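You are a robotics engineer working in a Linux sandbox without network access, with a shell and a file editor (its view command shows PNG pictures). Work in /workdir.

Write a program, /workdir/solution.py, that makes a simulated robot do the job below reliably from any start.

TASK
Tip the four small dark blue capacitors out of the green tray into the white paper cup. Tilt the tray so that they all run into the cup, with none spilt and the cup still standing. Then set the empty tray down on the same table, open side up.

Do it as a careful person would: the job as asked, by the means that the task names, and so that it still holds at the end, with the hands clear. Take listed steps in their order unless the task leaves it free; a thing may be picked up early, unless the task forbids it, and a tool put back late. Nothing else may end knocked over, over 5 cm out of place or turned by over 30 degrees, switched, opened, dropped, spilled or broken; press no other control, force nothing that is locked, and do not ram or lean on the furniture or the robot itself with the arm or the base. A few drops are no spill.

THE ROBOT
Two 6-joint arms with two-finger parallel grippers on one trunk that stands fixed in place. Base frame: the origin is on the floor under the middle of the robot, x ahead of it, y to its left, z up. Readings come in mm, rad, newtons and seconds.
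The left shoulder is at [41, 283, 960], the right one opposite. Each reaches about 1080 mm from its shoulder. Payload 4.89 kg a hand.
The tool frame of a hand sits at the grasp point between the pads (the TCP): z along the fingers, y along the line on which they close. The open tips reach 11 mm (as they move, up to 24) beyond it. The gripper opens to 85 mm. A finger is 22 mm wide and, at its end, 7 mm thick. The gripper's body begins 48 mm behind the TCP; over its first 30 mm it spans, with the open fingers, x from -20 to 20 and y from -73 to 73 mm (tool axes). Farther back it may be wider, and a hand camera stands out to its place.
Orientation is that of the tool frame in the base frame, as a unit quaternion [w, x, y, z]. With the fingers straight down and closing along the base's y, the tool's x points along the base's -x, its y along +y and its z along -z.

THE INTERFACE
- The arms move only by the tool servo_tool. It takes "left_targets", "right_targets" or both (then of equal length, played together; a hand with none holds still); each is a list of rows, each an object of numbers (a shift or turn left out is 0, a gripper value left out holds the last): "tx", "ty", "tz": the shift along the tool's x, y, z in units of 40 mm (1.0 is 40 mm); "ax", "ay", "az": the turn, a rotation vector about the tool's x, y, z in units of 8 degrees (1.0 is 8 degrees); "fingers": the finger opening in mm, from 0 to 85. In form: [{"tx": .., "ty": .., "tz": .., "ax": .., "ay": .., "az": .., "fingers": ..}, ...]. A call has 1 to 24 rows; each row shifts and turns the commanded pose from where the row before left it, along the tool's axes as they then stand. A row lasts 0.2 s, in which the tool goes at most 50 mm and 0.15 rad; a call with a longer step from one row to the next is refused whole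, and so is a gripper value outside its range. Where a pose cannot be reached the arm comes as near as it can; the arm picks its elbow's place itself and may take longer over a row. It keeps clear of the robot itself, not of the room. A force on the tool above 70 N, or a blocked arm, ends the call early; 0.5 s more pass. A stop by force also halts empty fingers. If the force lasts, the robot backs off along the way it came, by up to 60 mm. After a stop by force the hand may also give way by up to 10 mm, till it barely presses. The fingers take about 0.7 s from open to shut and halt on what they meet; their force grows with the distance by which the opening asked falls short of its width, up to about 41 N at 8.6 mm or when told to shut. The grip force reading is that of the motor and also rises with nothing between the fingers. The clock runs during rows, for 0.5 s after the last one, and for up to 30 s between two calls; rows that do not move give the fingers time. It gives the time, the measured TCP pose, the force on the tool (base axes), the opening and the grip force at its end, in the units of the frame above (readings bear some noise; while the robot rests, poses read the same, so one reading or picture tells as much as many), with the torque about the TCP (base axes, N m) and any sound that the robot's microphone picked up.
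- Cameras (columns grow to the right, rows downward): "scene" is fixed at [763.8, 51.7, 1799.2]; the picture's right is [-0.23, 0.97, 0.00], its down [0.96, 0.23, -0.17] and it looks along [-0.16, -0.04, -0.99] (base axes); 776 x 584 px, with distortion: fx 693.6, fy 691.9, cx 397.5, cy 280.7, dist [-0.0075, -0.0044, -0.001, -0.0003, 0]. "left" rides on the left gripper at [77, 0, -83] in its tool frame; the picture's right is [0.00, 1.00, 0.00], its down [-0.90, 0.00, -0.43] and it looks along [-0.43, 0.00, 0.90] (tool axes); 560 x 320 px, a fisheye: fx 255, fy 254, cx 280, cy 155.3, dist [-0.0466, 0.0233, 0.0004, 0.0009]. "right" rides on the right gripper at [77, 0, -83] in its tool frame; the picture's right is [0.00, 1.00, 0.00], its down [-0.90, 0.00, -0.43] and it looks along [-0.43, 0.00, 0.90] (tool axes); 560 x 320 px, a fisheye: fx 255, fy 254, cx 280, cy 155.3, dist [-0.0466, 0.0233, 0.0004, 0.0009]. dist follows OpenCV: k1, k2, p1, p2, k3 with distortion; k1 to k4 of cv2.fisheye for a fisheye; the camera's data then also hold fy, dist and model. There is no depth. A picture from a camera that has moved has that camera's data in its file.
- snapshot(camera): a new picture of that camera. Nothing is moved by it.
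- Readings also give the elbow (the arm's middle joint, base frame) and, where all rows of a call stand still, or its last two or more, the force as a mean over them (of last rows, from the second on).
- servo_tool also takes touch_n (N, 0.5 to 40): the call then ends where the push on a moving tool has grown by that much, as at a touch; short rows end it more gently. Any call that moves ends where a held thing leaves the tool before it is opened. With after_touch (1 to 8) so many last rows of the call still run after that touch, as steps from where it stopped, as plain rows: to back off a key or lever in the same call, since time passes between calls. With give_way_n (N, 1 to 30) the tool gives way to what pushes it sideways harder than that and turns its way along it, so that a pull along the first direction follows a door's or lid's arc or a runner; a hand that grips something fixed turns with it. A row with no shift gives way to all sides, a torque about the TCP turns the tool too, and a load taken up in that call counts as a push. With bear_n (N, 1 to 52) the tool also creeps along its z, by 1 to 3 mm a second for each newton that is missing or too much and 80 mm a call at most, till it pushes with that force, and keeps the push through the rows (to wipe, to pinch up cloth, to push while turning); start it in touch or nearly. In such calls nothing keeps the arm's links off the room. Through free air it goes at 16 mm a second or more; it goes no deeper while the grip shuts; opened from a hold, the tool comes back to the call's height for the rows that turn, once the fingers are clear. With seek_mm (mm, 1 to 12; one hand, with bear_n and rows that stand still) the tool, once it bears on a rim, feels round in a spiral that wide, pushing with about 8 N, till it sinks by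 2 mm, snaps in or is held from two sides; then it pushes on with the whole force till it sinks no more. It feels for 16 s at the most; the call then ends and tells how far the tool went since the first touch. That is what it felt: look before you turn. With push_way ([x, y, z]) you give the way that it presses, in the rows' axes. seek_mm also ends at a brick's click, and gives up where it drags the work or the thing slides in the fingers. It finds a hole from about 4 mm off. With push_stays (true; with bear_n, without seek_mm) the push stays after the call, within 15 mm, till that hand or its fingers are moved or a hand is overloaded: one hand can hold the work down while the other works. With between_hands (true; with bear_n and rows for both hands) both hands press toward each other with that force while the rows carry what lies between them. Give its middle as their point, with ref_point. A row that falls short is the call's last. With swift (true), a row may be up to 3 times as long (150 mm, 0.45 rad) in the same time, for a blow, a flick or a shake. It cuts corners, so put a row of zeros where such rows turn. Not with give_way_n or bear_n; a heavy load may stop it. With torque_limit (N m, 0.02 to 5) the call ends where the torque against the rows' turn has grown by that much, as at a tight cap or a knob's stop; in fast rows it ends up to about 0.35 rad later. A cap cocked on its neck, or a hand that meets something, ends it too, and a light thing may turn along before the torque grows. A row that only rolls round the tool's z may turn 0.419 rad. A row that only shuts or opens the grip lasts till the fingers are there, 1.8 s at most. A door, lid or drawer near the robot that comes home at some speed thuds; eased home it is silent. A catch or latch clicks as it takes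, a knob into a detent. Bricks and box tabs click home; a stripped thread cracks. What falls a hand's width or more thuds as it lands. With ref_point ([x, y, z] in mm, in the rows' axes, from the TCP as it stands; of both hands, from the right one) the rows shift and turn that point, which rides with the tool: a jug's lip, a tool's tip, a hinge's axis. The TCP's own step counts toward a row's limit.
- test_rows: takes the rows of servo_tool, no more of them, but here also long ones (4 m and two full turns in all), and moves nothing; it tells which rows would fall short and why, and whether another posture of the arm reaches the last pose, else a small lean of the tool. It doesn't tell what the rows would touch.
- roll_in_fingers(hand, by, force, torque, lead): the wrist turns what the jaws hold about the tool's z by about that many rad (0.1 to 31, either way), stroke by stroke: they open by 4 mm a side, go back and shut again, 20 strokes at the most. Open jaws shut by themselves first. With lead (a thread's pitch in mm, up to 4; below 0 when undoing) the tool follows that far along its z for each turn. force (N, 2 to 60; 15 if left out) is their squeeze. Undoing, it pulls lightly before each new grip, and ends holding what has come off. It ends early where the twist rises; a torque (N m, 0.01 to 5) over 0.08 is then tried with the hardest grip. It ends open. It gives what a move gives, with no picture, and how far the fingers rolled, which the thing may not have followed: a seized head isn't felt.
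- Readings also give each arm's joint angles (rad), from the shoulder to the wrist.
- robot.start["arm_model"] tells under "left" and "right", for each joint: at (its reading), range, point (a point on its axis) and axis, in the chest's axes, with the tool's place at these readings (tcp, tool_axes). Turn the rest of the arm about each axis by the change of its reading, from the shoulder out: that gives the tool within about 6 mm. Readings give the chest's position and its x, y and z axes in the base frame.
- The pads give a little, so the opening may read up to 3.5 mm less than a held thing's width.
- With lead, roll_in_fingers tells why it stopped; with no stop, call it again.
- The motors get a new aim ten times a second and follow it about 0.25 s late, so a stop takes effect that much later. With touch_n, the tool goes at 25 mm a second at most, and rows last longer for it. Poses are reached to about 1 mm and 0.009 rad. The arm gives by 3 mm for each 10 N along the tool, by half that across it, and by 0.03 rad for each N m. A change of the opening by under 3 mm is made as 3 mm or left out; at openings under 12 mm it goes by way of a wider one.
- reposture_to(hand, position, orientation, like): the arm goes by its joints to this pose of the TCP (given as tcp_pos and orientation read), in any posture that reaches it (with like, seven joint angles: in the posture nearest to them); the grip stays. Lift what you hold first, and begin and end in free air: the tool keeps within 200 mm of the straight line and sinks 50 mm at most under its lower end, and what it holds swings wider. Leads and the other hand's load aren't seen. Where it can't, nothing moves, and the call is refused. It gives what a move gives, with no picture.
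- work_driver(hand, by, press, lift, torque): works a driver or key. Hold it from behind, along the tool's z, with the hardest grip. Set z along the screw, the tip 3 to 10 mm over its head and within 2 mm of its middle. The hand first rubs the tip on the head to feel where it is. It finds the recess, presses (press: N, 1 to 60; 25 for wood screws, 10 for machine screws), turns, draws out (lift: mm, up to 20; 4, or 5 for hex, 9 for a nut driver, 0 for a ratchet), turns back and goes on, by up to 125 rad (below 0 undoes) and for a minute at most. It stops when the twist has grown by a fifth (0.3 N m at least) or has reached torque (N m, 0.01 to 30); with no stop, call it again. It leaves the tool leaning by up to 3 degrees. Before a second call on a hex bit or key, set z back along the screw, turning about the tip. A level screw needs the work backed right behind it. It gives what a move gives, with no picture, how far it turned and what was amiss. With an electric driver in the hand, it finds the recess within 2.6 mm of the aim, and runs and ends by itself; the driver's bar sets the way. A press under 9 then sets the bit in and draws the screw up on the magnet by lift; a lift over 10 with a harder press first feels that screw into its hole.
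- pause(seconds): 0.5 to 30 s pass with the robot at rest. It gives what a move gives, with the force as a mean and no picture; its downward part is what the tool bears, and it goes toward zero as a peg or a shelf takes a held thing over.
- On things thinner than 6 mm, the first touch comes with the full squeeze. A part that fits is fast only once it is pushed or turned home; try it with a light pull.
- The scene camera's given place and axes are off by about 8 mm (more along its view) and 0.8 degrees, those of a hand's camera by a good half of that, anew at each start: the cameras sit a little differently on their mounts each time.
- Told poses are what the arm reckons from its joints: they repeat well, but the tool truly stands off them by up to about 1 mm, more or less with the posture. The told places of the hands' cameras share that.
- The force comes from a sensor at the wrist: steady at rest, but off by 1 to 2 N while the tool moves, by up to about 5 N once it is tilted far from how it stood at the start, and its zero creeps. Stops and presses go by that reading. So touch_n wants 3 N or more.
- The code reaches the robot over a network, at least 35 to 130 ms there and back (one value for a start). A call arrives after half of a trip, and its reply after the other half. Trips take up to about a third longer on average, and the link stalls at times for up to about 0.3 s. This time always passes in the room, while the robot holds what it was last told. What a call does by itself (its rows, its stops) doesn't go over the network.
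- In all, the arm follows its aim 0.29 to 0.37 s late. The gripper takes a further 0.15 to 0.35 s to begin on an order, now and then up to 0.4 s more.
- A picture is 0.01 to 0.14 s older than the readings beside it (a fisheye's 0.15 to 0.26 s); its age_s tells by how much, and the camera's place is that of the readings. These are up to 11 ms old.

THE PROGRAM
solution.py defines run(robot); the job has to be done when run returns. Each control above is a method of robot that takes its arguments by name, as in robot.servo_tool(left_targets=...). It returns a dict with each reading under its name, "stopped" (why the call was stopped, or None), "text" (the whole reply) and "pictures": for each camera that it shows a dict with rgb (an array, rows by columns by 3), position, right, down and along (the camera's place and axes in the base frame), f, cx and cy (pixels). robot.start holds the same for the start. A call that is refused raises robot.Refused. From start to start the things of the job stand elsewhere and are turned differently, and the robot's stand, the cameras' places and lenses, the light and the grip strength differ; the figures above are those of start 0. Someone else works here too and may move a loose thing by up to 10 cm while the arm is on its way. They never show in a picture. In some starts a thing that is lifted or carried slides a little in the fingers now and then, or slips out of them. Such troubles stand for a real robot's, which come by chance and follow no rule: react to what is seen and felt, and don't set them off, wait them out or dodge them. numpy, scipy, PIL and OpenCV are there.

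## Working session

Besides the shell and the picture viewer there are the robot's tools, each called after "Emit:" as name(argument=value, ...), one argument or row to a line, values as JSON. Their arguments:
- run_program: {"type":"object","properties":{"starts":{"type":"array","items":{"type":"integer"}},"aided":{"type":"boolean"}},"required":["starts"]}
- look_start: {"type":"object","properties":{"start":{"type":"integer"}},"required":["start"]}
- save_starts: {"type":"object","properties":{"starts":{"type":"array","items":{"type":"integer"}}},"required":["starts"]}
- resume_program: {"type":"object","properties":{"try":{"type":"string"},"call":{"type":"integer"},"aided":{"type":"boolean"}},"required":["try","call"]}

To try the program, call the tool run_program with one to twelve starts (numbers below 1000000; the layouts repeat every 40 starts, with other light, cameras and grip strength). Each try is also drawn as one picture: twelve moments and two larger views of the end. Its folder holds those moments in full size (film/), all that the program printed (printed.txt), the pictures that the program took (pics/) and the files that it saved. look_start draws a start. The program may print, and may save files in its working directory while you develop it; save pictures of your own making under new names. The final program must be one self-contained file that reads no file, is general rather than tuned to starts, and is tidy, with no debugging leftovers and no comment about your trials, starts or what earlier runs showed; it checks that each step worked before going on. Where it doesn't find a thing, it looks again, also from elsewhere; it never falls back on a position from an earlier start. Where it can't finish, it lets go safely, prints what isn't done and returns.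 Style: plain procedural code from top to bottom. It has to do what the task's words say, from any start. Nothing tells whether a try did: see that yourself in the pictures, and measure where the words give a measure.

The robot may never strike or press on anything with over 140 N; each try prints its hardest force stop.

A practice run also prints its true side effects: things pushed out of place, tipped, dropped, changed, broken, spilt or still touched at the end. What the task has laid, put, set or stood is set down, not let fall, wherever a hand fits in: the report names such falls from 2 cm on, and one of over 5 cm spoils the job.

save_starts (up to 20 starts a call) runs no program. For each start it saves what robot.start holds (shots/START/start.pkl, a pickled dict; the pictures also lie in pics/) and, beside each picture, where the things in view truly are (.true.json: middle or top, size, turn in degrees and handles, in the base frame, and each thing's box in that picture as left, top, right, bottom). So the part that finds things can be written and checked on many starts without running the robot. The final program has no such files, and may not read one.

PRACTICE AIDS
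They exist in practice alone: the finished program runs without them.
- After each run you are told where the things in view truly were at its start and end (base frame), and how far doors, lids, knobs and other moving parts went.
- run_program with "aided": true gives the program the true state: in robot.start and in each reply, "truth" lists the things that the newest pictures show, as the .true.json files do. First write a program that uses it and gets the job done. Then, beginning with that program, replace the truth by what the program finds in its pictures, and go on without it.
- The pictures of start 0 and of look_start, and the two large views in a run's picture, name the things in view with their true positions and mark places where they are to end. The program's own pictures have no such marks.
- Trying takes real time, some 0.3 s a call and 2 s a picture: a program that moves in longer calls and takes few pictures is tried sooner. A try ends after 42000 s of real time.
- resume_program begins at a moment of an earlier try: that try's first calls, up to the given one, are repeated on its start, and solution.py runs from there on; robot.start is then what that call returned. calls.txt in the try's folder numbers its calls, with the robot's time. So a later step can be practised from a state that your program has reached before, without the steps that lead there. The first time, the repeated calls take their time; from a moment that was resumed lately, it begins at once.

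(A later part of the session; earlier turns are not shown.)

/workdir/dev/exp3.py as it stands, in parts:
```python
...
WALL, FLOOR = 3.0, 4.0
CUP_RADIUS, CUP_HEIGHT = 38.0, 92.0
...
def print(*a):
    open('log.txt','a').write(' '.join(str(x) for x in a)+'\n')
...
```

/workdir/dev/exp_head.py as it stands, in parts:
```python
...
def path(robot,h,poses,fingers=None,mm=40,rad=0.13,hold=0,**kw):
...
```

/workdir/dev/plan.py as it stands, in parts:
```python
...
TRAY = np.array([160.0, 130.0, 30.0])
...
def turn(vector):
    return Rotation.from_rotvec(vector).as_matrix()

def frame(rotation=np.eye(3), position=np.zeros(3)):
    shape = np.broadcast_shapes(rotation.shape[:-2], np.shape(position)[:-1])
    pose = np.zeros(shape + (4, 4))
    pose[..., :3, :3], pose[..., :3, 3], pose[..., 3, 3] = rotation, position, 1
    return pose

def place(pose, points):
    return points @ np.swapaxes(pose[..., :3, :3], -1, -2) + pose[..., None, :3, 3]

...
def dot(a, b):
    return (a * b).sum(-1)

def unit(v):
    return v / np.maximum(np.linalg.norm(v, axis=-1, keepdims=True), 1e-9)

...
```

```bash
cd /workdir; cat > dev/inhand.py <<'E'
import sys,pickle,glob,os,re
import numpy as np
np.set_printoptions(suppress=True,linewidth=200,precision=1)
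for d in sys.argv[1:]:
    print(d)
    L=open(d+'/log.txt').read().split('\n')
    last=None
    for l in L:
        m=re.match(r'(left|right) t ([\d.]+) .*F (\[.*?\]) (\[.*?\]) w ([\d.]+) ([\d.]+)',l)
        if m: last=m.groups()
        if 'left the tool' in l and l.startswith('STOP'): print('     ',l[:50])
        m=re.match(r'\s+(\w+) \[',l)
        if m and m.group(1)[0] in 'glte' and m.group(1)!='end':
            r=pickle.load(open(f'{d}/{m.group(1)}.pkl','rb')); g=r['grip']; T=r['tools'][g['arm']['hand']]@np.linalg.inv(g['tool'])
            t=[t for t in r['truth'] if t['name']=='print tray']
            if not t: print('  ',m.group(1),'none'); continue
            t=t[0]; c=np.linalg.inv(T)@[*t['centre'],1]
            print('  ',m.group(1),last[1],'off',c[:3]-[0,0,15],'tilt',t['tilt'],round(np.degrees(np.arccos(min(1,T[2,2])))),'low',t['foot_top_z'][0]-740,'w',last[4],last[5],last[2])
E
python3 dev/inhand.py runs/004_start{1,5,10,11,13,15,2,18}
```

```text
runs/004_start1
   g0 14.7 off [-0.3  0.1  0. ] tilt 0 0 low 0.0 w 2.9 27.1 [0.1, 0.2, -0.2]
   l0 16.2 off [  0.9  -0.1 -18.3] tilt 1 0 low 0.0 w 2.9 27.2 [-0.3, 0.5, -1.6]
   g1 32.3 off [ 0.6 -0.   0.1] tilt 0 0 low 0.0 w 2.9 27.3 [0.1, 0.5, -0.7]
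   l1 33.8 off [  0.6   1.4 -20.4] tilt 0 0 low 0.0 w 6.4 0.1 [-0.2, -0.1, -0.7]
   g2 49.6 off [-0.1 -0.1  0.4] tilt 0 0 low 0.0 w 2.9 27.0 [0.0, 0.5, -0.2]
   l2 51.1 off [-0.3 -0.4  1. ] tilt 0 0 low 21.0 w 2.9 26.7 [0.2, -0.2, -1.6]
   t30 55.3 off [-0.2 -0.8  0.2] tilt 30 30 low 21.0 w 2.9 27.1 [0.1, 0.6, -0.9]
   t70 61.0 off [ 6.  0. -3.] tilt 68 70 low 102.0 w 2.9 26.7 [-0.2, 1.0, 0.1]
   t80 63.8 off [ 5.6 -0.7 -3.4] tilt 77 80 low 103.0 w 2.9 27.3 [-0.4, 1.2, -0.1]
   t100 67.3 off [ 6.5 -0.8 -3.4] tilt 97 100 low 96.0 w 2.9 27.6 [-0.2, 0.8, 0.2]
   t124 73.0 off [ 6.7 -0.3 -3.1] tilt 121 124 low 96.0 w 2.9 27.3 [-0.5, 0.2, 0.7]
   e70 77.6 off [ 5.2 -0.6 -3.5] tilt 68 70 low 103.0 w 2.9 27.4 [-0.4, 0.8, 0.5]
   e0 83.4 off [ 5.8 -0.8 -3.5] tilt 4 0 low 12.0 w 2.9 27.4 [-0.1, 0.4, -0.8]
runs/004_start5
   g0 13.5 off [-0.1  0.6 -0.2] tilt 0 0 low 0.0 w 2.7 23.0 [0.4, -0.5, -0.1]
   l0 14.8 off [ 0.9  0.5 -1. ] tilt 0 0 low 18.0 w 2.7 23.5 [1.1, -0.8, -1.7]
      STOP stopped in row 5 (left hand): the held thing 
   t30 16.7 off [  6.4  -2.8 -37.3] tilt 0 10 low 0.0 w 0.0 20.4 [0.4, 0.0, 0.0]
   t70 23.9 off [   6.3 -228.2 -108.8] tilt 0 70 low 0.0 w 0.0 20.4 [0.3, 0.4, -0.4]
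   t80 26.6 off [  -2.7 -263.8  -81.3] tilt 0 80 low 0.0 w 0.0 20.5 [0.9, -0.2, -0.4]
   t100 29.9 off [   8.4 -274.6  -48.3] tilt 0 100 low 0.0 w 0.0 20.9 [1.3, 0.4, -0.5]
   t124 35.4 off [  18.7 -287.3   -3.5] tilt 0 124 low 0.0 w 0.0 20.6 [0.5, 0.7, -0.6]
   e70 40.0 off [   7.9 -227.9 -107. ] tilt 0 70 low 0.0 w 0.0 21.1 [0.5, -0.9, -0.4]
   e0 45.5 off [ -0.9   3.4 -23.1] tilt 0 1 low 0.0 w 0.0 20.6 [-0.3, -0.2, 4.3]
runs/004_start10
   g0 13.9 off [ 0.1 -0.   0. ] tilt 0 0 low 0.0 w 3.3 21.5 [0.0, 1.3, -1.2]
   l0 15.4 off [ 1.   0.1 -0.1] tilt 1 0 low 18.0 w 2.7 21.3 [-0.1, 1.2, -2.4]
      STOP stopped in row 16 (left hand): the held thing
   t30 18.9 off [ 14.4   0.7 -74.8] tilt 0 30 low 0.0 w 0.0 19.7 [0.1, 1.5, -0.8]
   t70 25.5 off [  -3.8 -237.  -113.5] tilt 0 70 low 0.0 w 0.0 21.0 [0.1, 1.5, 0.6]
   t80 27.9 off [   4.  -242.4 -136.8] tilt 0 80 low 0.0 w 0.0 19.7 [0.9, 1.2, 0.3]
   t100 31.4 off [  27.9 -269.2 -100.1] tilt 0 100 low 0.0 w 0.0 20.5 [0.8, 1.0, 1.2]
   t124 37.0 off [  55.2 -294.9  -49.7] tilt 0 124 low 0.0 w 0.0 20.6 [1.0, 1.0, 1.0]
   e70 41.3 off [  -4.4 -235.7 -115. ] tilt 0 70 low 0.0 w 0.0 20.4 [-0.1, 1.4, 0.6]
   e0 48.4 off [-12.4  27.7 -20.6] tilt 0 0 low 0.0 w 0.0 20.2 [-0.5, 1.2, -1.0]
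runs/004_start11
   g0 14.7 off [ 0.4 -0.1  0.5] tilt 0 0 low 0.0 w 3.2 25.4 [-1.3, 2.4, -1.4]
   l0 16.2 off [ 0.1 -0.2  0.6] tilt 1 0 low 20.0 w 2.8 25.8 [-0.8, 2.9, -3.2]
   t30 20.3 off [ 1.1  0.3 -0.8] tilt 30 30 low 20.0 w 2.8 25.2 [-0.2, 1.6, -3.1]
   t70 26.9 off [ 0.9 -0.3  0.2] tilt 70 70 low 106.0 w 2.8 25.2 [0.7, 0.6, -2.9]
   t80 29.4 off [ 1.  -0.  -0.5] tilt 80 80 low 107.0 w 2.8 25.6 [1.1, 0.4, -3.3]
   t100 32.8 off [ 1.2 -0.5 -0.4] tilt 100 100 low 99.0 w 2.8 25.2 [1.9, 0.8, -3.6]
   t124 38.5 off [0.7 0.4 0.8] tilt 124 124 low 98.0 w 3.2 24.9 [2.0, 0.4, -3.3]
   e70 42.8 off [ 1.  -0.3 -0.7] tilt 70 70 low 107.0 w 2.8 25.2 [0.8, 0.2, -3.2]
      STOP stopped in row 13 (left hand): the held thing
   e0 46.0 off [ 131.8   36.  -198.7] tilt 5 69 low 0.0 w 0.0 22.0 [1.1, 0.1, -1.7]
runs/004_start13
   g0 13.5 off [-0.9  0.6 -0. ] tilt 0 0 low 0.0 w 2.9 16.7 [0.9, -2.0, 2.0]
   l0 14.9 off [ 0.   0.1 -0.4] tilt 0 0 low 19.0 w 2.9 16.7 [0.7, -2.4, 0.5]
   t30 19.1 off [ 0.1  0.4 -1.2] tilt 30 30 low 19.0 w 2.9 17.0 [1.0, -1.2, 0.0]
   t70 25.5 off [ 2.2  0.1 -2.2] tilt 69 70 low 105.0 w 2.9 16.4 [1.0, -0.5, 0.8]
   t80 27.9 off [ 2.9 -0.2 -1.5] tilt 79 80 low 106.0 w 2.9 17.0 [1.3, -0.3, 0.9]
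   t100 31.3 off [ 2.7  0.2 -0.6] tilt 99 100 low 98.0 w 3.1 16.8 [1.2, 0.5, 1.4]
   t124 36.9 off [ 2.2 -0.5 -1.1] tilt 123 124 low 98.0 w 3.1 16.6 [0.7, 1.3, 1.9]
   e70 41.0 off [ 3.2 -0.2 -1.7] tilt 69 69 low 105.0 w 2.9 16.5 [1.0, -0.6, 1.1]
      STOP stopped in row 21 (left hand): the held thing
   e0 45.7 off [ 20.1  21.7 -89.9] tilt 0 34 low 0.0 w 0.0 16.1 [1.3, -1.8, 2.0]
runs/004_start15
   g0 13.8 off [-0.3  0.3  0.3] tilt 0 0 low 0.0 w 3.2 39.2 [1.5, 1.5, 0.5]
   l0 15.2 off [-0.5  0.5 -0.4] tilt 0 0 low 19.0 w 2.9 39.2 [1.3, 1.7, -1.0]
      STOP stopped in row 8 (left hand): the held thing 
   t30 17.4 off [  9.3  -4.3 -47.9] tilt 0 17 low 0.0 w 0.0 35.9 [0.9, 1.8, -0.2]
   t70 24.6 off [  -1.  -245.2  -90.4] tilt 0 70 low 0.0 w 0.0 35.2 [0.0, 1.6, 0.6]
   t80 26.9 off [   4.9 -249.5 -110.7] tilt 0 80 low 0.0 w 0.0 35.7 [0.5, 1.7, 0.8]
   t100 30.5 off [  23.  -268.   -78.8] tilt 0 100 low 0.0 w 0.0 35.1 [0.0, 1.2, 0.9]
   t124 36.1 off [  40.5 -288.1  -28.7] tilt 0 124 low 0.0 w 0.0 35.1 [-0.4, 1.2, 2.3]
   e70 40.3 off [   0.5 -245.5  -90.3] tilt 0 70 low 0.0 w 0.0 35.2 [-0.1, 1.2, 0.6]
   e0 47.3 off [ -1.8   8.6 -19.7] tilt 0 0 low 0.0 w 0.0 35.5 [1.5, 1.9, 1.1]
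runs/004_start2
   g0 13.6 off [-0.9 -0.6  0.4] tilt 0 0 low 0.0 w 2.7 22.8 [1.5, -1.1, 1.2]
   l0 15.1 off [-0.2 -0.1  0.2] tilt 0 0 low 19.0 w 2.7 23.0 [1.5, -1.2, -0.5]
   t30 19.1 off [-0.3 -0.5 -0.3] tilt 30 30 low 20.0 w 2.7 22.0 [1.4, -0.8, -0.7]
   t70 24.5 off [ 0.5 -1.   0.2] tilt 71 70 low 106.0 w 2.7 22.3 [-0.1, -0.5, 0.6]
   t80 27.5 off [-0.3 -0.7  0.7] tilt 80 80 low 107.0 w 2.7 22.4 [0.9, -0.8, 1.2]
   t100 31.4 off [-0.4 -1.   1.3] tilt 100 100 low 99.0 w 3.1 22.1 [1.1, -0.8, 1.8]
   t124 37.0 off [-0.4 -0.5  1.8] tilt 124 124 low 99.0 w 3.1 22.8 [1.2, -1.7, 2.8]
   e70 42.2 off [-0.3 -0.7  1.2] tilt 70 70 low 106.0 w 2.7 21.6 [-0.1, -1.0, 0.9]
   e0 47.9 off [ 0.  -0.8 -0. ] tilt 0 0 low 21.0 w 2.7 22.4 [1.7, -1.1, 0.5]
runs/004_start18
   g0 17.0 off [ 0.1  1.1 -0.2] tilt 0 0 low 0.0 w 2.9 36.7 [-0.5, -1.2, 0.1]
   l0 18.6 off [ 0.2  1.1 -0. ] tilt 0 0 low 20.0 w 2.9 36.8 [-0.6, -0.9, -0.9]
   t30 23.0 off [-0.3  0.8 -1.2] tilt 30 30 low 18.0 w 2.9 36.8 [-1.1, -0.4, -1.6]
   t70 30.0 off [-0.7  0.4 -0.6] tilt 70 70 low 107.0 w 2.9 37.4 [-0.9, -0.5, -1.2]
   t80 33.0 off [ 0.2 -0.  -1. ] tilt 80 80 low 108.0 w 2.9 37.1 [-0.8, -0.4, -1.1]
   t100 36.6 off [-0.   0.4 -1.2] tilt 100 100 low 99.0 w 2.9 37.4 [-0.6, -0.5, -0.8]
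   t124 42.4 off [ 0.3 -0.4 -1.1] tilt 124 124 low 101.0 w 2.9 37.1 [-0.5, -1.3, -0.1]
   e70 47.0 off [-0.1  0.  -0.7] tilt 70 70 low 107.0 w 2.9 37.6 [-0.9, -0.7, -0.7]
   e0 54.3 off [ 0.5  0.6 -0.4] tilt 0 0 low 19.0 w 2.9 37.0 [-0.8, -1.1, -0.9]
```

```bash
cd /workdir; cat > dev/vis.py <<'E'
import sys; sys.path.insert(0,'/workdir/dev')
from plan import *
import cv2
from scipy.optimize import least_squares
from scipy.spatial import ConvexHull

def camera_axes(pic):
    return np.array([pic["right"], pic["down"], pic["along"]])

def pixels_of(pic, points):
    local = (points - pic["position"]) @ camera_axes(pic).T
    k = pic["dist"]
    if pic.get("model") == "fisheye":
        off = np.arctan2(np.linalg.norm(local[..., :2], axis=-1), local[..., 2])
        flat = unit(local[..., :2]) * (off * np.polyval([*k[::-1], 1], off ** 2))[..., None]
    else:
        flat = local[..., :2] / np.maximum(local[..., 2:], 1)
        square = np.minimum(dot(flat, flat), 1)[..., None]
        skew = np.array([k[3], k[2]])
        flat = flat * (np.polyval([k[4], k[1], k[0], 1], square) + 2 * dot(flat, skew)[..., None]) + square * skew
    return flat * [pic["f"], pic["fy"]] + [pic["cx"], pic["cy"]]

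def rays_of(pic, pixels):
    matrix = np.array([[pic["f"], 0, pic["cx"]], [0, pic["fy"], pic["cy"]], [0, 0, 1]])
    undistort = cv2.fisheye.undistortPoints if pic.get("model") == "fisheye" else cv2.undistortPoints
    flat = undistort(np.asarray(pixels, float).reshape(-1, 1, 2), matrix, np.asarray(pic["dist"], float))[:, 0]
    return unit(np.c_[flat, np.ones(len(flat))] @ camera_axes(pic))

def on_level(pic, rays, height):
    return pic["position"] + rays * (height - pic["position"][2]) / rays[:, 2:]

def green_mask(pic):
    rgb = cv2.GaussianBlur(pic["rgb"].astype(np.float32), (0, 0), 0.9)
    excess = rgb[..., 1] - (rgb[..., 0] + rgb[..., 2]) / 2
    core = (rgb[..., 1] > 1.3 * np.maximum(rgb[..., 0], rgb[..., 2]) + 2).astype(np.uint8)
    core = cv2.morphologyEx(core, cv2.MORPH_OPEN, np.ones((3, 3)))
    fringe = (cv2.dilate(core, np.ones((5, 5))) > 0) & (excess > 0.5 * cv2.dilate(excess, np.ones((5, 5)))) & (excess > 4)
    return (fringe | (cv2.erode(core, np.ones((3, 3))) > 0)).astype(np.uint8)

def tray_outline(pic):
    """Rays along the outer edge of the largest green patch."""
    mask = green_mask(pic)
    count, labels, stats, _ = cv2.connectedComponentsWithStats(mask)
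    if count < 2 or stats[1:, cv2.CC_STAT_AREA].max() < 600:
        return None
    patch = (labels == 1 + stats[1:, cv2.CC_STAT_AREA].argmax()).astype(np.uint8)
    edge = max(cv2.findContours(patch, cv2.RETR_EXTERNAL, cv2.CHAIN_APPROX_NONE)[0], key=len)[:, 0]
    rays = rays_of(pic, edge)
    inside = np.all((edge > 2) & (edge < np.array(mask.shape[::-1]) - 3), axis=1)
    return rays[inside & (outside_by(pic, rays, rays) > -1.5)]

def outside_by(pic, rays, corners):
    """Pixels by which each ray passes outside the convex cone round the given directions."""
    ahead = unit(unit(corners).mean(0))
    right = unit(np.cross(pic["down"], ahead))
    flat = corners @ np.c_[right, np.cross(ahead, right)] / (corners @ ahead)[:, None]
    ring = corners[ConvexHull(flat).vertices]
    return (rays @ unit(np.cross(np.roll(ring, -1, 0), ring)).T).max(1) * pic["f"]

def tray_points(half, inset=0.0, levels=(0, TRAY[2])):
    bend = 5.0
    arcs = [np.sign([np.cos(q + 0.8), np.sin(q + 0.8)]) * (half - bend) + (bend - inset) * np.array([np.cos(q + a), np.sin(q + a)])
            for q in np.arange(4) * np.pi / 2 for a in np.linspace(0, np.pi / 2, 4)]
    return np.array([[*p, z] for p in arcs for z in levels])

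def fit_tray(pic, rays, guess, half, slack, pivot=np.zeros(3)):
    points = tray_points(half)
    rays = rays[::max(1, len(rays) // 150)]
    def posed(change):
        return guess @ frame(position=pivot + change[:3]) @ frame(turn(np.radians(change[3:]))) @ frame(position=-pivot)
    def misses(change):
        return outside_by(pic, rays, place(posed(change), points) - pic["position"]) + 0.5
    def residuals(change, soft):
        miss = misses(change)
        return np.r_[0.3 * miss / (1 + (miss / soft) ** 2) ** 0.25, change / slack]
    change = np.zeros(6)
    for soft in (5.0, 1.0):
        change = least_squares(residuals, change, args=(soft,), diff_step=None, x_scale=1.0, max_nfev=40).x
    return posed(change), np.mean(np.abs(misses(change)) < 1.5)

def guess_tray(pic, rays, table=None):
    level = pic["position"][2] - 500 if table is None else table + TRAY[2]
    spots = on_level(pic, rays, level)
    (x, y), size, degrees = cv2.minAreaRect(spots[:, :2].astype(np.float32))
    centre = np.array([x, y, level])
    if table is None:
        centre = pic["position"] + (centre - pic["position"]) * (TRAY[0] + TRAY[1]) / sum(size)
    return frame(turn(Z * np.radians(degrees + 90 * (size[0] < size[1]))), centre - Z * TRAY[2])

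def sample(image, pixels):
    pixels = pixels.astype(np.float32)
    return cv2.remap(image, pixels[..., 0], pixels[..., 1], cv2.INTER_LINEAR, borderValue=0)
E
cat > dev/ev_tray.py <<'E'
from vis import *
import pickle,glob,json,time
np.set_printoptions(suppress=True,linewidth=200,precision=1)
def yawerr(T,t): return (np.degrees(np.arctan2(T[1,0],T[0,0]))-t['yaw']+90)%180-90
H=TRAY[:2]/2
for s in range(20):
    d=pickle.load(open(f'/workdir/shots/{s}/start.pkl','rb')); t=json.load(open(f'/workdir/shots/{s}/pics/000_scene.true.json'))['things'][0]
    o=[]
    for c in('scene','left'):
        pic=d['pictures'][c]; rays=tray_outline(pic)
        if rays is None: o.append(None); continue
        T,q=fit_tray(pic,rays,guess_tray(pic,rays),H,np.array([50,50,200,.5,.5,20]))
        o.append((place(T,np.array([[0,0,15.]]))[0]-t['centre'],round(float(yawerr(T,t)),1),round(float(q),2)))
    print(s,o)
for d in sorted(glob.glob('/workdir/runs/004*')):
    o=[]
    for n in('h0','i0','g0'):
        r=pickle.load(open(f'{d}/{n}.pkl','rb')); pic=list(r['pictures'].values())[0]; t=r['truth'][0]
        t0=time.time();rays=tray_outline(pic)
        G=frame(turn(Z*np.radians(t['yaw']+3)),np.array(t['centre'])-[10,-10,25])
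        T,q=fit_tray(pic,rays,G,H,np.array([50,50,20,.5,.5,20]))
        o.append((place(T,np.array([[0,0,15.]]))[0]-t['centre'],round(float(yawerr(T,t)),1),round(float(q),2)))
    print(d[-7:],o,round(time.time()-t0,2))
E
cd dev; python3 ev_tray.py | sed 's/array//g'
```

```text
0 [(([ 1. , 13.5, 16.9]), -0.4, 1.0), (([-3.9,  0.9,  7.4]), 0.0, 1.0)]
1 [(([15.4,  0.5, 20.1]), -0.1, 1.0), (([ 2.3, -2.6, -4.9]), -0.0, 1.0)]
2 [(([15.9,  0.5, 16.1]), -0.3, 0.99), (([-12.5,   6.4,  11.3]), -0.4, 1.0)]
3 [(([-9.6,  1.3, -5.7]), 0.4, 1.0), (([-0.4,  7.1, -0.2]), 0.4, 1.0)]
4 [(([-16.7,  -1.3,  24.1]), -0.2, 1.0), (([-7.7, -5.2,  3.6]), 0.5, 1.0)]
5 [(([-14.3,   6.1,  -1.7]), 0.5, 1.0), (([-1.7,  0.4, -5.7]), 0.1, 0.99)]
6 [(([-1.5,  1.4, -2.2]), -0.2, 1.0), (([-9.1,  2.5,  7.4]), -0.3, 0.98)]
7 [(([-0.2,  7.9,  2.9]), 0.2, 1.0), (([ 6.2,  4.9, -3. ]), 0.2, 0.98)]
8 [(([ 0.9,  2.9, -0.9]), 0.2, 1.0), (([-7.5,  3.7,  5.7]), 0.4, 1.0)]
9 [(([  6.8,  -9.8, -15. ]), 0.1, 1.0), (([ 6.6, -3.1,  6.3]), -0.3, 1.0)]
10 [(([ 14.2, -13.4,  10.5]), 0.3, 1.0), (([-3.9, -6.7,  4. ]), -0.2, 1.0)]
11 [(([-5.6, 19.9,  0.8]), 0.2, 1.0), (([-2.9, -2.9, 11. ]), 0.5, 1.0)]
12 [(([-2.9, -2.2,  5.7]), -0.6, 1.0), (([-5.6,  7. , -1.5]), -0.2, 0.99)]
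13 [(([12.7, 23. , 12.3]), 0.2, 1.0), (([-1.2, -4.8, -1.9]), 0.0, 0.98)]
14 [(([8.4, 6.8, 1.6]), -0.1, 1.0), (([ 0.8, -5.1,  6.4]), 0.5, 0.97)]
15 [(([ 1.2, -1.9, 18.2]), -0.7, 1.0), (([-8.8, -1.6,  3.7]), 0.3, 1.0)]
16 [(([-3.7, -1.3, -0.4]), -0.2, 1.0), (([-7.8, -1. ,  8.9]), -0.4, 1.0)]
17 [(([  9.9, -15.9,   6.5]), -0.2, 1.0), (([-5. , -5.4,  6.9]), -0.4, 0.99)]
18 [(([-4.6,  9.8,  0.2]), -0.1, 1.0), (([-1.9,  3. , -5.6]), 0.5, 0.97)]
19 [(([-4. , 16.3, 18.6]), 0.8, 0.99), (([-0.7,  5.9,  6.4]), 0.6, 1.0)]
_start1 [(([ 5. , -2.9, -2.1]), -0.6, 0.94), (([ 4.8, -2.9, -3.1]), -0.5, 0.99), (([ 4.5, -3. , -2.9]), -0.3, 0.97)] 0.03
start10 [(([ 5.8, -1.5,  1.4]), -0.2, 0.92), (([ 5. , -1.4,  0.4]), 0.0, 0.99), (([ 4.8, -1.5,  0.3]), -0.1, 0.97)] 0.03
start11 [(([2.4, 3.1, 8.7]), 0.5, 1.0), (([2.4, 3. , 8. ]), 0.5, 1.0), (([2.1, 2.9, 7.9]), 0.9, 0.94)] 0.03
start13 [(([-0.7, -3.4, -3.1]), 0.1, 0.96), (([-0.6, -2.1, -2.7]), 0.3, 1.0), (([-1.2, -2.3, -2.2]), 0.5, 0.97)] 0.02
start15 [(([ 0.9, -3.4,  0.9]), 0.0, 0.93), (([ 0.7, -2.6,  0.2]), 0.1, 0.99), (([ 0.9, -1.9,  0.5]), 0.1, 0.96)] 0.03
start18 [(([ 0.2,  1.7, -1. ]), -0.3, 1.0), (([ 0.1,  0.2, -2.9]), -0.5, 1.0), (([-0.5, -0.7, -2.6]), -0.5, 0.94)] 0.03
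_start2 [(([-0.4,  0.7,  8.5]), -0.6, 0.99), (([-0.3,  0.9,  6.2]), -0.2, 0.99), (([-0.2,  1.3,  6.4]), -0.4, 0.96)] 0.03
_start4 [(([ 4. , -3.2,  2.9]), 0.3, 0.92), (([ 3.8, -2.4,  2.8]), 0.4, 0.99), (([ 3.3, -2.6,  2.8]), 0.6, 0.97)] 0.03
_start5 [(([-0.8, -6.1, -3.6]), 0.4, 0.88), (([-0.8, -6. , -5.3]), 0.3, 0.98), (([-1.7, -6.1, -4.5]), 0.3, 0.97)] 0.02
_start6 [(([ 0.7, -0.9,  6.7]), -0.3, 0.96), (([ 0.4, -0.6,  5.1]), -0.1, 1.0), (([-0.3, -0.7,  5.7]), -0.1, 0.97)] 0.03
_start7 [(([-1.5, -2.3, -2.2]), -0.1, 0.89), (([-1.8, -1.2, -1.7]), 0.3, 0.98), (([-2. , -2.1, -2.3]), 0.6, 0.97)] 0.03
_start9 [(([ 3.6,  2.9, -4.8]), -0.1, 0.95), (([ 2.5,  2.9, -6.1]), 0.2, 1.0), (([ 1.3,  2.3, -5.8]), 0.3, 0.95)] 0.03
```

```bash
cd /workdir/dev; cat > t.py <<'E'
from vis import *
import pickle,glob,json
from PIL import Image
tiles=[]
def tile(pic,c):
    g=np.arange(-60,60,.667); P=np.stack([*np.meshgrid(g+c[0],g+c[1]),np.full((len(g),len(g)),832.)],-1)
    return sample(pic['rgb'],pixels_of(pic,P))
rows=[]
ds=sorted(glob.glob('/workdir/runs/004*'))
ds=[d for d in ds if d.split('start')[1] not in('5','10','15')]+['/workdir/runs/003_start0','/workdir/runs/003_start3']
for n in('s0','h0','t70','t80','t100','e70'):
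    row=[]
    for d in ds:
        r=pickle.load(open(f'{d}/{n}.pkl','rb')); pic=list(r['pictures'].values())[0]
        c=[t for t in r['truth'] if t['name']=='paper cup']
        row.append(tile(pic,c[0]['centre']) if c else np.zeros((180,180,3),np.uint8))
    rows.append(np.hstack(row))
Image.fromarray(np.vstack(rows)).save('m.png')
E
python3 t.py
```

```text
(no output)
```

View /workdir/dev/m.png

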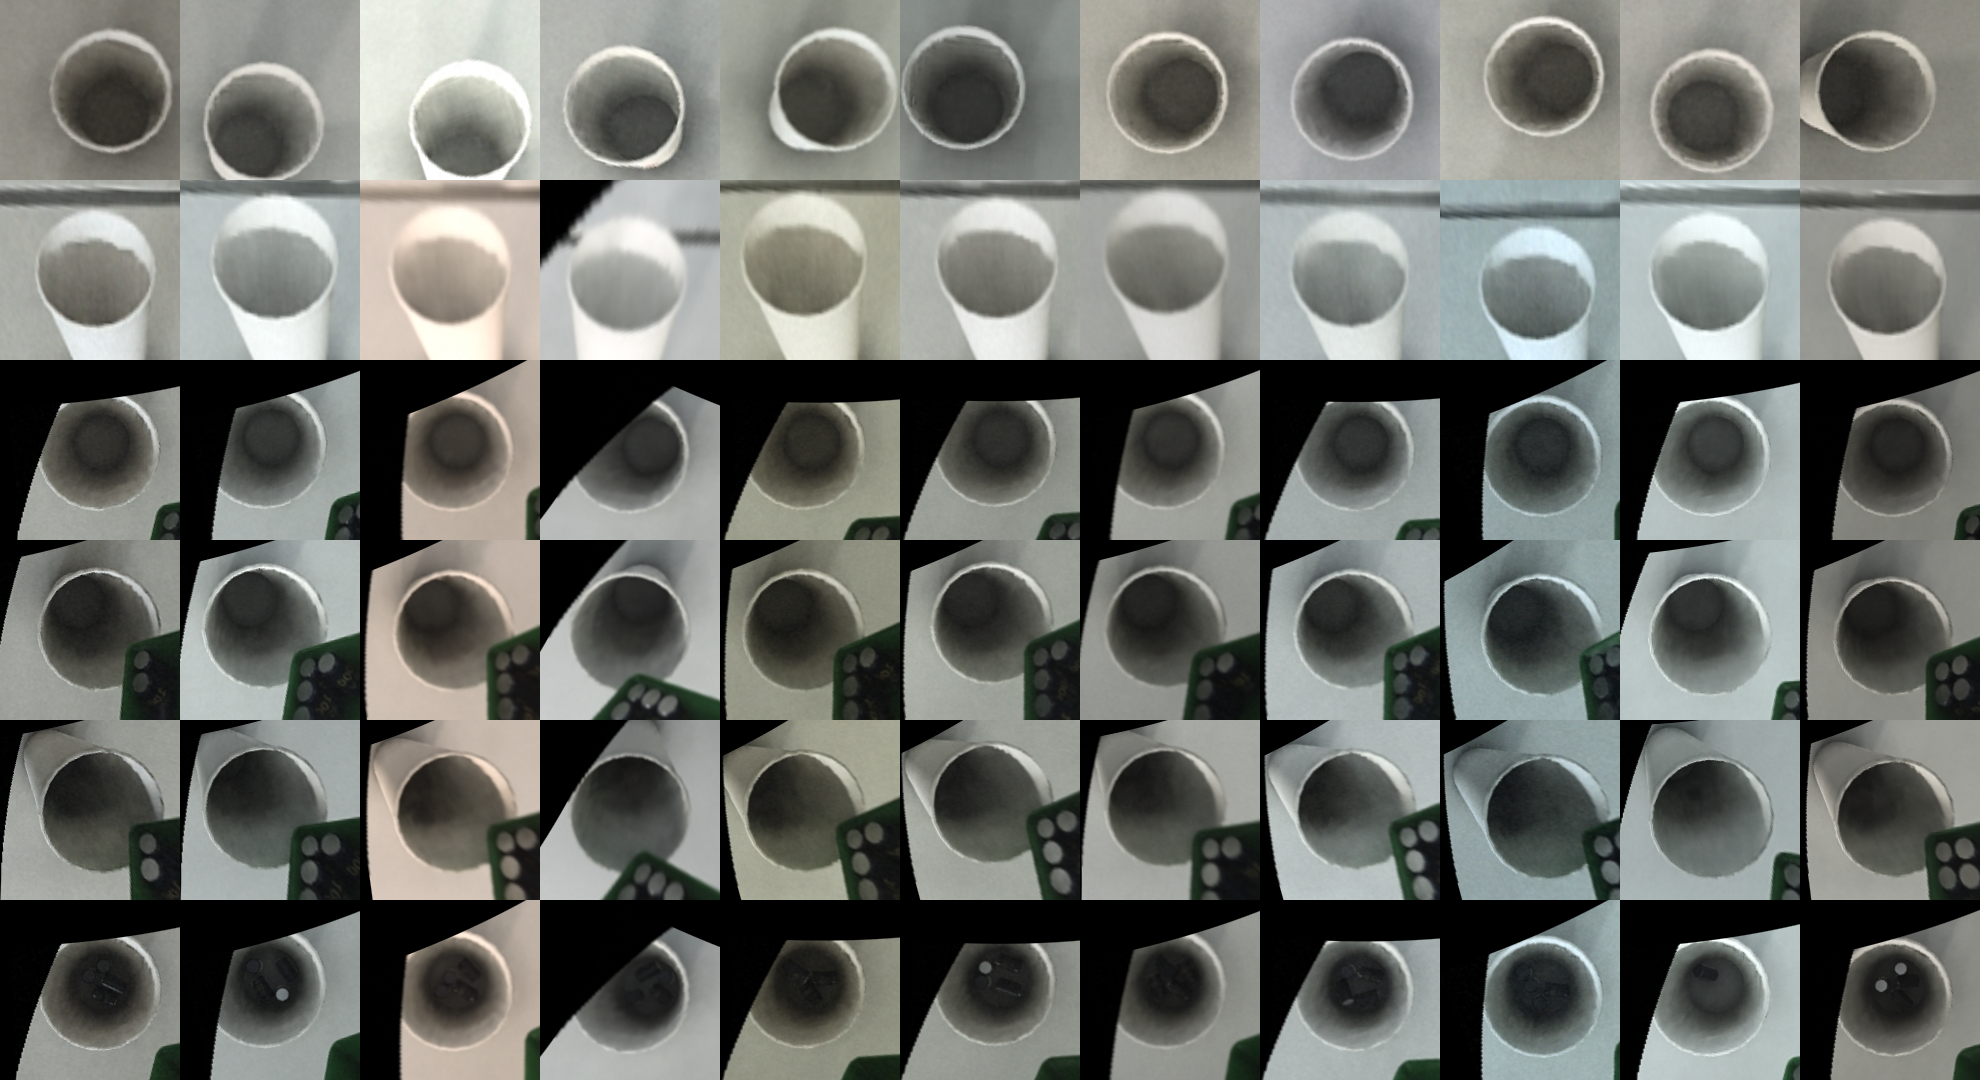

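```bash
cd /workdir/dev; cat >> vis.py <<'E'

def brightness(pic):
    """Log brightness; not a number where the picture is black or shows the tray."""
    grey = cv2.GaussianBlur(pic["rgb"].astype(np.float32).mean(2), (0, 0), 0.7)
    blind = cv2.dilate(((grey < 6) | (green_mask(pic) > 0)).astype(np.uint8), np.ones((5, 5)))
    return np.where(blind > 0, np.nan, np.log(grey + 5))

def sample(image, pic, points):
    pixels = pixels_of(pic, points).astype(np.float32)
    return cv2.remap(image.astype(np.float32), pixels[..., 0], pixels[..., 1], cv2.INTER_LINEAR, borderValue=np.nan)

def grid(centre, reach, pitch):
    steps = np.arange(-reach, reach + pitch / 2, pitch)
    return centre + steps[:, None, None] * X + steps[None, :, None] * Y

def ring(count):
    angles = np.arange(count) * 2 * np.pi / count
    return np.c_[np.cos(angles), np.sin(angles), np.zeros(count)]

def find_cup(pic, near, reach, debug=None):
    light, pitch = brightness(pic), 1.5
    spots = grid(near, reach + 60, pitch)
    flat = sample(light, pic, spots)
    def around(offset):
        return np.roll(flat, -np.round(offset[:2] / pitch).astype(int), (0, 1))
    steps, seen, hollow, filled = np.zeros((4,) + flat.shape, np.float32)
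    for way in ring(24):
        lip = around(way * CUP_RADIUS)
        step, depth = lip - around(way * (CUP_RADIUS - 6)), around(way * (CUP_RADIUS + 9)) - around(way * 15)
        steps += np.nan_to_num(np.clip(step, -0.2, 0.2)) / 0.2
        hollow += np.nan_to_num(np.clip(depth, -0.3, 0.3)) / 0.3
        seen += np.isfinite(step)
    score = np.where(seen >= 14, np.minimum(steps, 1.5 * hollow) / (seen + 3), 0)[40:-40, 40:-40]
    centre = spots[40:-40, 40:-40][np.unravel_index(score.argmax(), score.shape)]
    ways, radii = ring(72), np.arange(CUP_RADIUS - 9, CUP_RADIUS + 5, 0.5)
    rise = np.diff(sample(light, pic, centre + ways[:, None] * radii[:, None]), axis=1)
    clear = np.isfinite(rise).all(1)
    if clear.sum() < 30: return None
    edge = ways[clear] * (radii[rise[clear].argmax(1), None] + 0.25)
    fit = least_squares(lambda c: np.r_[np.linalg.norm(edge[:, :2] - c[:2], axis=1) - c[2], c[2] - CUP_RADIUS + 2], [0, 0, CUP_RADIUS - 2], loss="cauchy")
    if debug is not None:
        s2=score.copy(); i,j=np.unravel_index(score.argmax(), score.shape); s2[max(0,i-20):i+20,max(0,j-20):j+20]=0
        debug.update(score=score.max(), second=s2.max(), r=fit.x[2], inl=np.mean(np.abs(fit.fun) < 2))
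    return centre + [*fit.x[:2], 0]

def contents(pic, tray, half, fingers=None):
    """Spots, in the tray's frame, at which something other than the tray shows inside it."""
    spots = grid(Z * 14, 100, 1.0)
    eye = place(np.linalg.inv(tray), pic["position"][None])[0]
    through = eye + (spots - eye) * (TRAY[2] - eye[2]) / (spots[..., 2:] - eye[2])
    rgb = cv2.GaussianBlur(pic["rgb"].astype(np.float32), (0, 0), 1.0)
    foreign = sample(rgb[..., 1] < 1.15 * np.maximum(rgb[..., 0], rgb[..., 2]), pic, place(tray, spots)) > 0.5
    foreign &= np.all(np.abs(through[..., :2]) < half - WALL, axis=-1)
    foreign = cv2.morphologyEx(foreign.astype(np.uint8), cv2.MORPH_OPEN, cv2.getStructuringElement(cv2.MORPH_ELLIPSE, (7, 7)))
    count, labels = cv2.connectedComponents(foreign)
    patches = [spots[labels == label] for label in range(1, count)]
    if fingers is not None:
        patches = [p for p in patches if np.linalg.norm((p - fingers)[:, :2], axis=1).min() > 15]
    return np.vstack([np.zeros((0, 3))] + [p for p in patches if len(p) > 80])
E
cat > ev_cup.py <<'E'
from vis import *
import pickle,glob,json,time
np.set_printoptions(suppress=True,linewidth=200,precision=1)
def f(pic,c,near,reach):
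    D={}; e=find_cup(pic,near,reach,D)
    return 'None' if e is None else '%5.1f %5.1f s%.2f/%.2f r%.1f i%.2f'%(*(e-c)[:2],D['score'],D['second'],D['r'],D['inl'])
for s in range(20):
    d=pickle.load(open(f'/workdir/shots/{s}/start.pkl','rb')); T=json.load(open(f'/workdir/shots/{s}/pics/000_scene.true.json'))['things']
    c=np.array(T[1]['centre'])+46*Z; tr=np.array([*T[0]['centre'][:2],832.]); t0=time.time()
    print(s,' | '.join(f(d['pictures'][k],c,tr,400) for k in('scene','left','right')),round(time.time()-t0,1))
for d in sorted(glob.glob('/workdir/runs/00[34]*')):
    o=[]
    for n in('h0','t70','t80','t100'):
        r=pickle.load(open(f'{d}/{n}.pkl','rb')); pic=list(r['pictures'].values())[0]; c=[t for t in r['truth'] if t['name']=='paper cup']
        if c: c=np.array(c[0]['centre'])+46*Z; o.append(f(pic,c,c+[20,10,0],130))
    print(d[-7:],' | '.join(o))
E
python3 ev_cup.py
```

```text
0  -0.1  12.9 s0.89/0.40 r35.4 i0.89 |   1.1 461.1 s0.59/0.55 r37.4 i0.44 | -237.1 473.4 s0.62/0.53 r36.7 i0.51 0.3
1  13.8   1.7 s0.89/0.39 r35.8 i0.96 |  -8.8   7.4 s0.64/0.53 r30.9 i0.67 |  -4.9 -10.1 s0.62/0.53 r34.1 i0.45 0.3
2  15.4   0.9 s0.89/0.66 r35.9 i0.90 | -87.8 595.4 s0.60/0.57 r31.1 i0.63 | -244.0 411.0 s0.55/0.53 r35.1 i0.51 0.3
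3 -11.3   1.8 s0.89/0.61 r36.1 i0.90 |  -1.8  15.1 s0.75/0.50 r31.3 i0.60 |  -1.0   2.4 s0.85/0.49 r37.7 i0.88 0.3
4 -18.0  -0.9 s0.89/0.34 r36.5 i0.96 | -245.1 357.1 s0.56/0.51 r32.0 i0.48 |   9.2   1.7 s0.77/0.53 r36.2 i0.68 0.3
5 -13.0   8.2 s0.89/0.39 r35.1 i0.96 | -235.4  30.1 s0.52/0.52 r34.4 i0.51 | -255.5 429.3 s0.55/0.54 r34.3 i0.36 0.3
6  -2.6   2.3 s0.89/0.53 r36.6 i0.95 |  -9.3   3.6 s0.73/0.59 r31.0 i0.68 | -218.0 441.0 s0.66/0.65 r34.0 i0.48 0.3
7   0.2   6.8 s0.89/0.40 r36.7 i0.78 | -239.2 246.8 s0.52/0.49 r33.1 i0.45 | -288.2 414.8 s0.58/0.53 r35.9 i0.32 0.3
8   0.3   3.0 s0.89/0.49 r37.5 i0.97 |  -6.3   5.4 s0.80/0.48 r32.7 i0.59 |  -2.5  -1.2 s0.82/0.50 r36.5 i0.86 0.3
9   8.7  -8.4 s0.89/0.58 r36.2 i0.97 |   6.7  -0.1 s0.86/0.48 r31.9 i0.62 |  -5.4  -1.8 s0.78/0.70 r35.9 i0.78 0.3
10  13.5 -12.4 s0.89/0.63 r35.6 i0.95 | -229.2 572.8 s0.62/0.57 r31.9 i0.47 | -240.2 426.6 s0.73/0.60 r34.1 i0.47 0.3
11  -5.5  23.2 s0.89/0.46 r35.3 i0.97 |   5.1  -6.5 s0.78/0.52 r33.0 i0.53 |  -2.6   8.8 s0.69/0.57 r36.8 i0.71 0.3
12  -3.9  -0.3 s0.89/0.58 r37.5 i0.95 | -225.4  18.2 s0.52/0.52 r34.8 i0.45 | -233.7 441.5 s0.67/0.58 r34.8 i0.53 0.3
13  12.2  23.4 s0.85/0.62 r34.6 i0.79 |  -5.0  -0.6 s0.57/0.56 r31.4 i0.62 |  -2.2  -2.6 s0.85/0.50 r35.8 i0.90 0.3
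14   6.9   7.7 s0.89/0.50 r36.5 i0.81 |   5.6  -5.8 s0.73/0.54 r33.0 i0.63 | -238.9 453.0 s0.72/0.69 r34.2 i0.51 0.3
15  -2.7  -1.7 s0.89/0.46 r35.5 i0.95 | -241.8 606.1 s0.51/0.50 r36.3 i0.62 |  -2.9  -3.9 s0.67/0.59 r33.6 i0.58 0.3
16  -4.1  -0.7 s0.89/0.48 r37.3 i0.93 |  -8.0  -2.2 s0.62/0.53 r33.2 i0.59 |  -1.5  -2.1 s0.84/0.52 r36.0 i0.82 0.3
17   8.4 -12.5 s0.89/0.49 r36.0 i0.81 | 337.8 496.0 s0.60/0.51 r34.1 i0.53 |  -7.5   0.1 s0.83/0.60 r35.7 i0.81 0.3
18  -3.8  12.1 s0.89/0.51 r35.7 i0.90 | -237.0 194.2 s0.49/0.49 r31.2 i0.51 |  -2.6  -5.9 s0.72/0.52 r34.7 i0.78 0.3
19  -1.5  17.5 s0.89/0.49 r37.3 i0.81 | -57.4 480.9 s0.57/0.52 r34.2 i0.47 |   4.4  10.3 s0.75/0.61 r35.7 i0.75 0.3
_start0  -1.1   9.8 s0.64/0.30 r31.2 i0.64 |  -1.1   4.5 s0.86/0.21 r37.5 i0.93 |  -1.0   4.4 s0.79/0.61 r38.1 i0.93 |   0.4   5.9 s0.74/0.63 r38.9 i0.81
_start3  -2.8  12.8 s0.63/0.35 r30.8 i0.62 |   1.2   5.9 s0.86/0.23 r36.5 i0.93 |   0.5   5.2 s0.88/0.61 r36.4 i1.00 |   1.4   6.0 s0.87/0.60 r36.7 i0.84
_start1   3.1   7.2 s0.62/0.31 r31.1 i0.63 |   5.0   1.2 s0.87/0.24 r37.4 i0.96 |   4.3   0.6 s0.85/0.61 r37.5 i0.98 |   6.1   1.8 s0.80/0.55 r38.2 i0.83
start10   4.8   5.6 s0.63/0.35 r31.0 i0.56 |   2.9  -0.2 s0.85/0.33 r37.5 i0.96 |   3.4  -0.4 s0.84/0.58 r37.8 i1.00 |   4.7   0.1 s0.80/0.48 r38.6 i0.79
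start11   2.6   1.7 s0.67/0.34 r31.5 i0.55 |  -4.4  -1.1 s0.83/0.24 r38.1 i0.93 |  -5.0  -1.3 s0.82/0.66 r38.2 i0.98 |  -5.4  -0.8 s0.80/0.51 r37.7 i0.90
start13  -0.9   5.8 s0.57/0.37 r30.8 i0.63 |   1.5   1.8 s0.86/0.25 r36.7 i0.96 |   0.9   1.6 s0.87/0.60 r36.8 i0.97 |   1.0   2.8 s0.85/0.54 r36.3 i0.81
start15  -0.5   2.6 s0.65/0.33 r31.2 i0.51 |   0.1   0.1 s0.84/0.35 r37.0 i1.00 |  -0.4  -0.6 s0.88/0.62 r37.3 i1.00 |   0.0  -0.9 s0.85/0.50 r37.7 i0.79
start18  -4.4  10.5 s0.50/0.23 r31.1 i0.74 |  -1.9   2.3 s0.83/0.46 r37.3 i0.91 |  -1.0   2.3 s0.85/0.63 r37.8 i0.98 |  -0.5   3.1 s0.85/0.70 r38.3 i0.96
_start2  -5.3  -0.7 s0.67/0.31 r31.8 i0.59 |  -5.1   0.1 s0.83/0.25 r37.5 i0.98 |  -6.1   1.5 s0.85/0.60 r37.3 i0.98 |  -4.4   1.8 s0.84/0.48 r37.7 i0.80
_start4   2.9   1.4 s0.66/0.31 r31.3 i0.60 |   2.6  -1.7 s0.83/0.25 r37.4 i0.95 |  -0.2  -3.7 s0.87/0.59 r37.3 i1.00 |  -1.7  -3.3 s0.86/0.56 r36.4 i0.84
_start5  -0.4   5.8 s0.58/0.32 r31.0 i0.62 |   4.0   1.1 s0.84/0.31 r36.0 i1.00 |   2.7  -1.3 s0.87/0.57 r36.2 i1.00 |   3.5  -1.2 s0.86/0.57 r36.6 i0.81
_start6  -3.7  -5.7 s0.69/0.31 r34.6 i0.47 |  -4.4   0.1 s0.83/0.26 r37.3 i0.98 |  -4.7  -0.9 s0.87/0.66 r37.2 i1.00 |  -3.6  -1.0 s0.80/0.53 r37.6 i0.75
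_start7  -0.8   7.3 s0.58/0.32 r31.0 i0.56 |   2.1   2.0 s0.84/0.26 r36.7 i0.89 |   1.0   0.8 s0.87/0.59 r36.6 i1.00 |   1.8   1.1 s0.85/0.58 r36.7 i0.77
_start9   3.2  15.1 s0.58/0.32 r31.4 i0.66 |   7.1   5.3 s0.89/0.42 r37.1 i1.00 |   6.8   4.4 s0.87/0.58 r37.3 i0.98 |   8.2   6.3 s0.74/0.55 r37.5 i0.68
```

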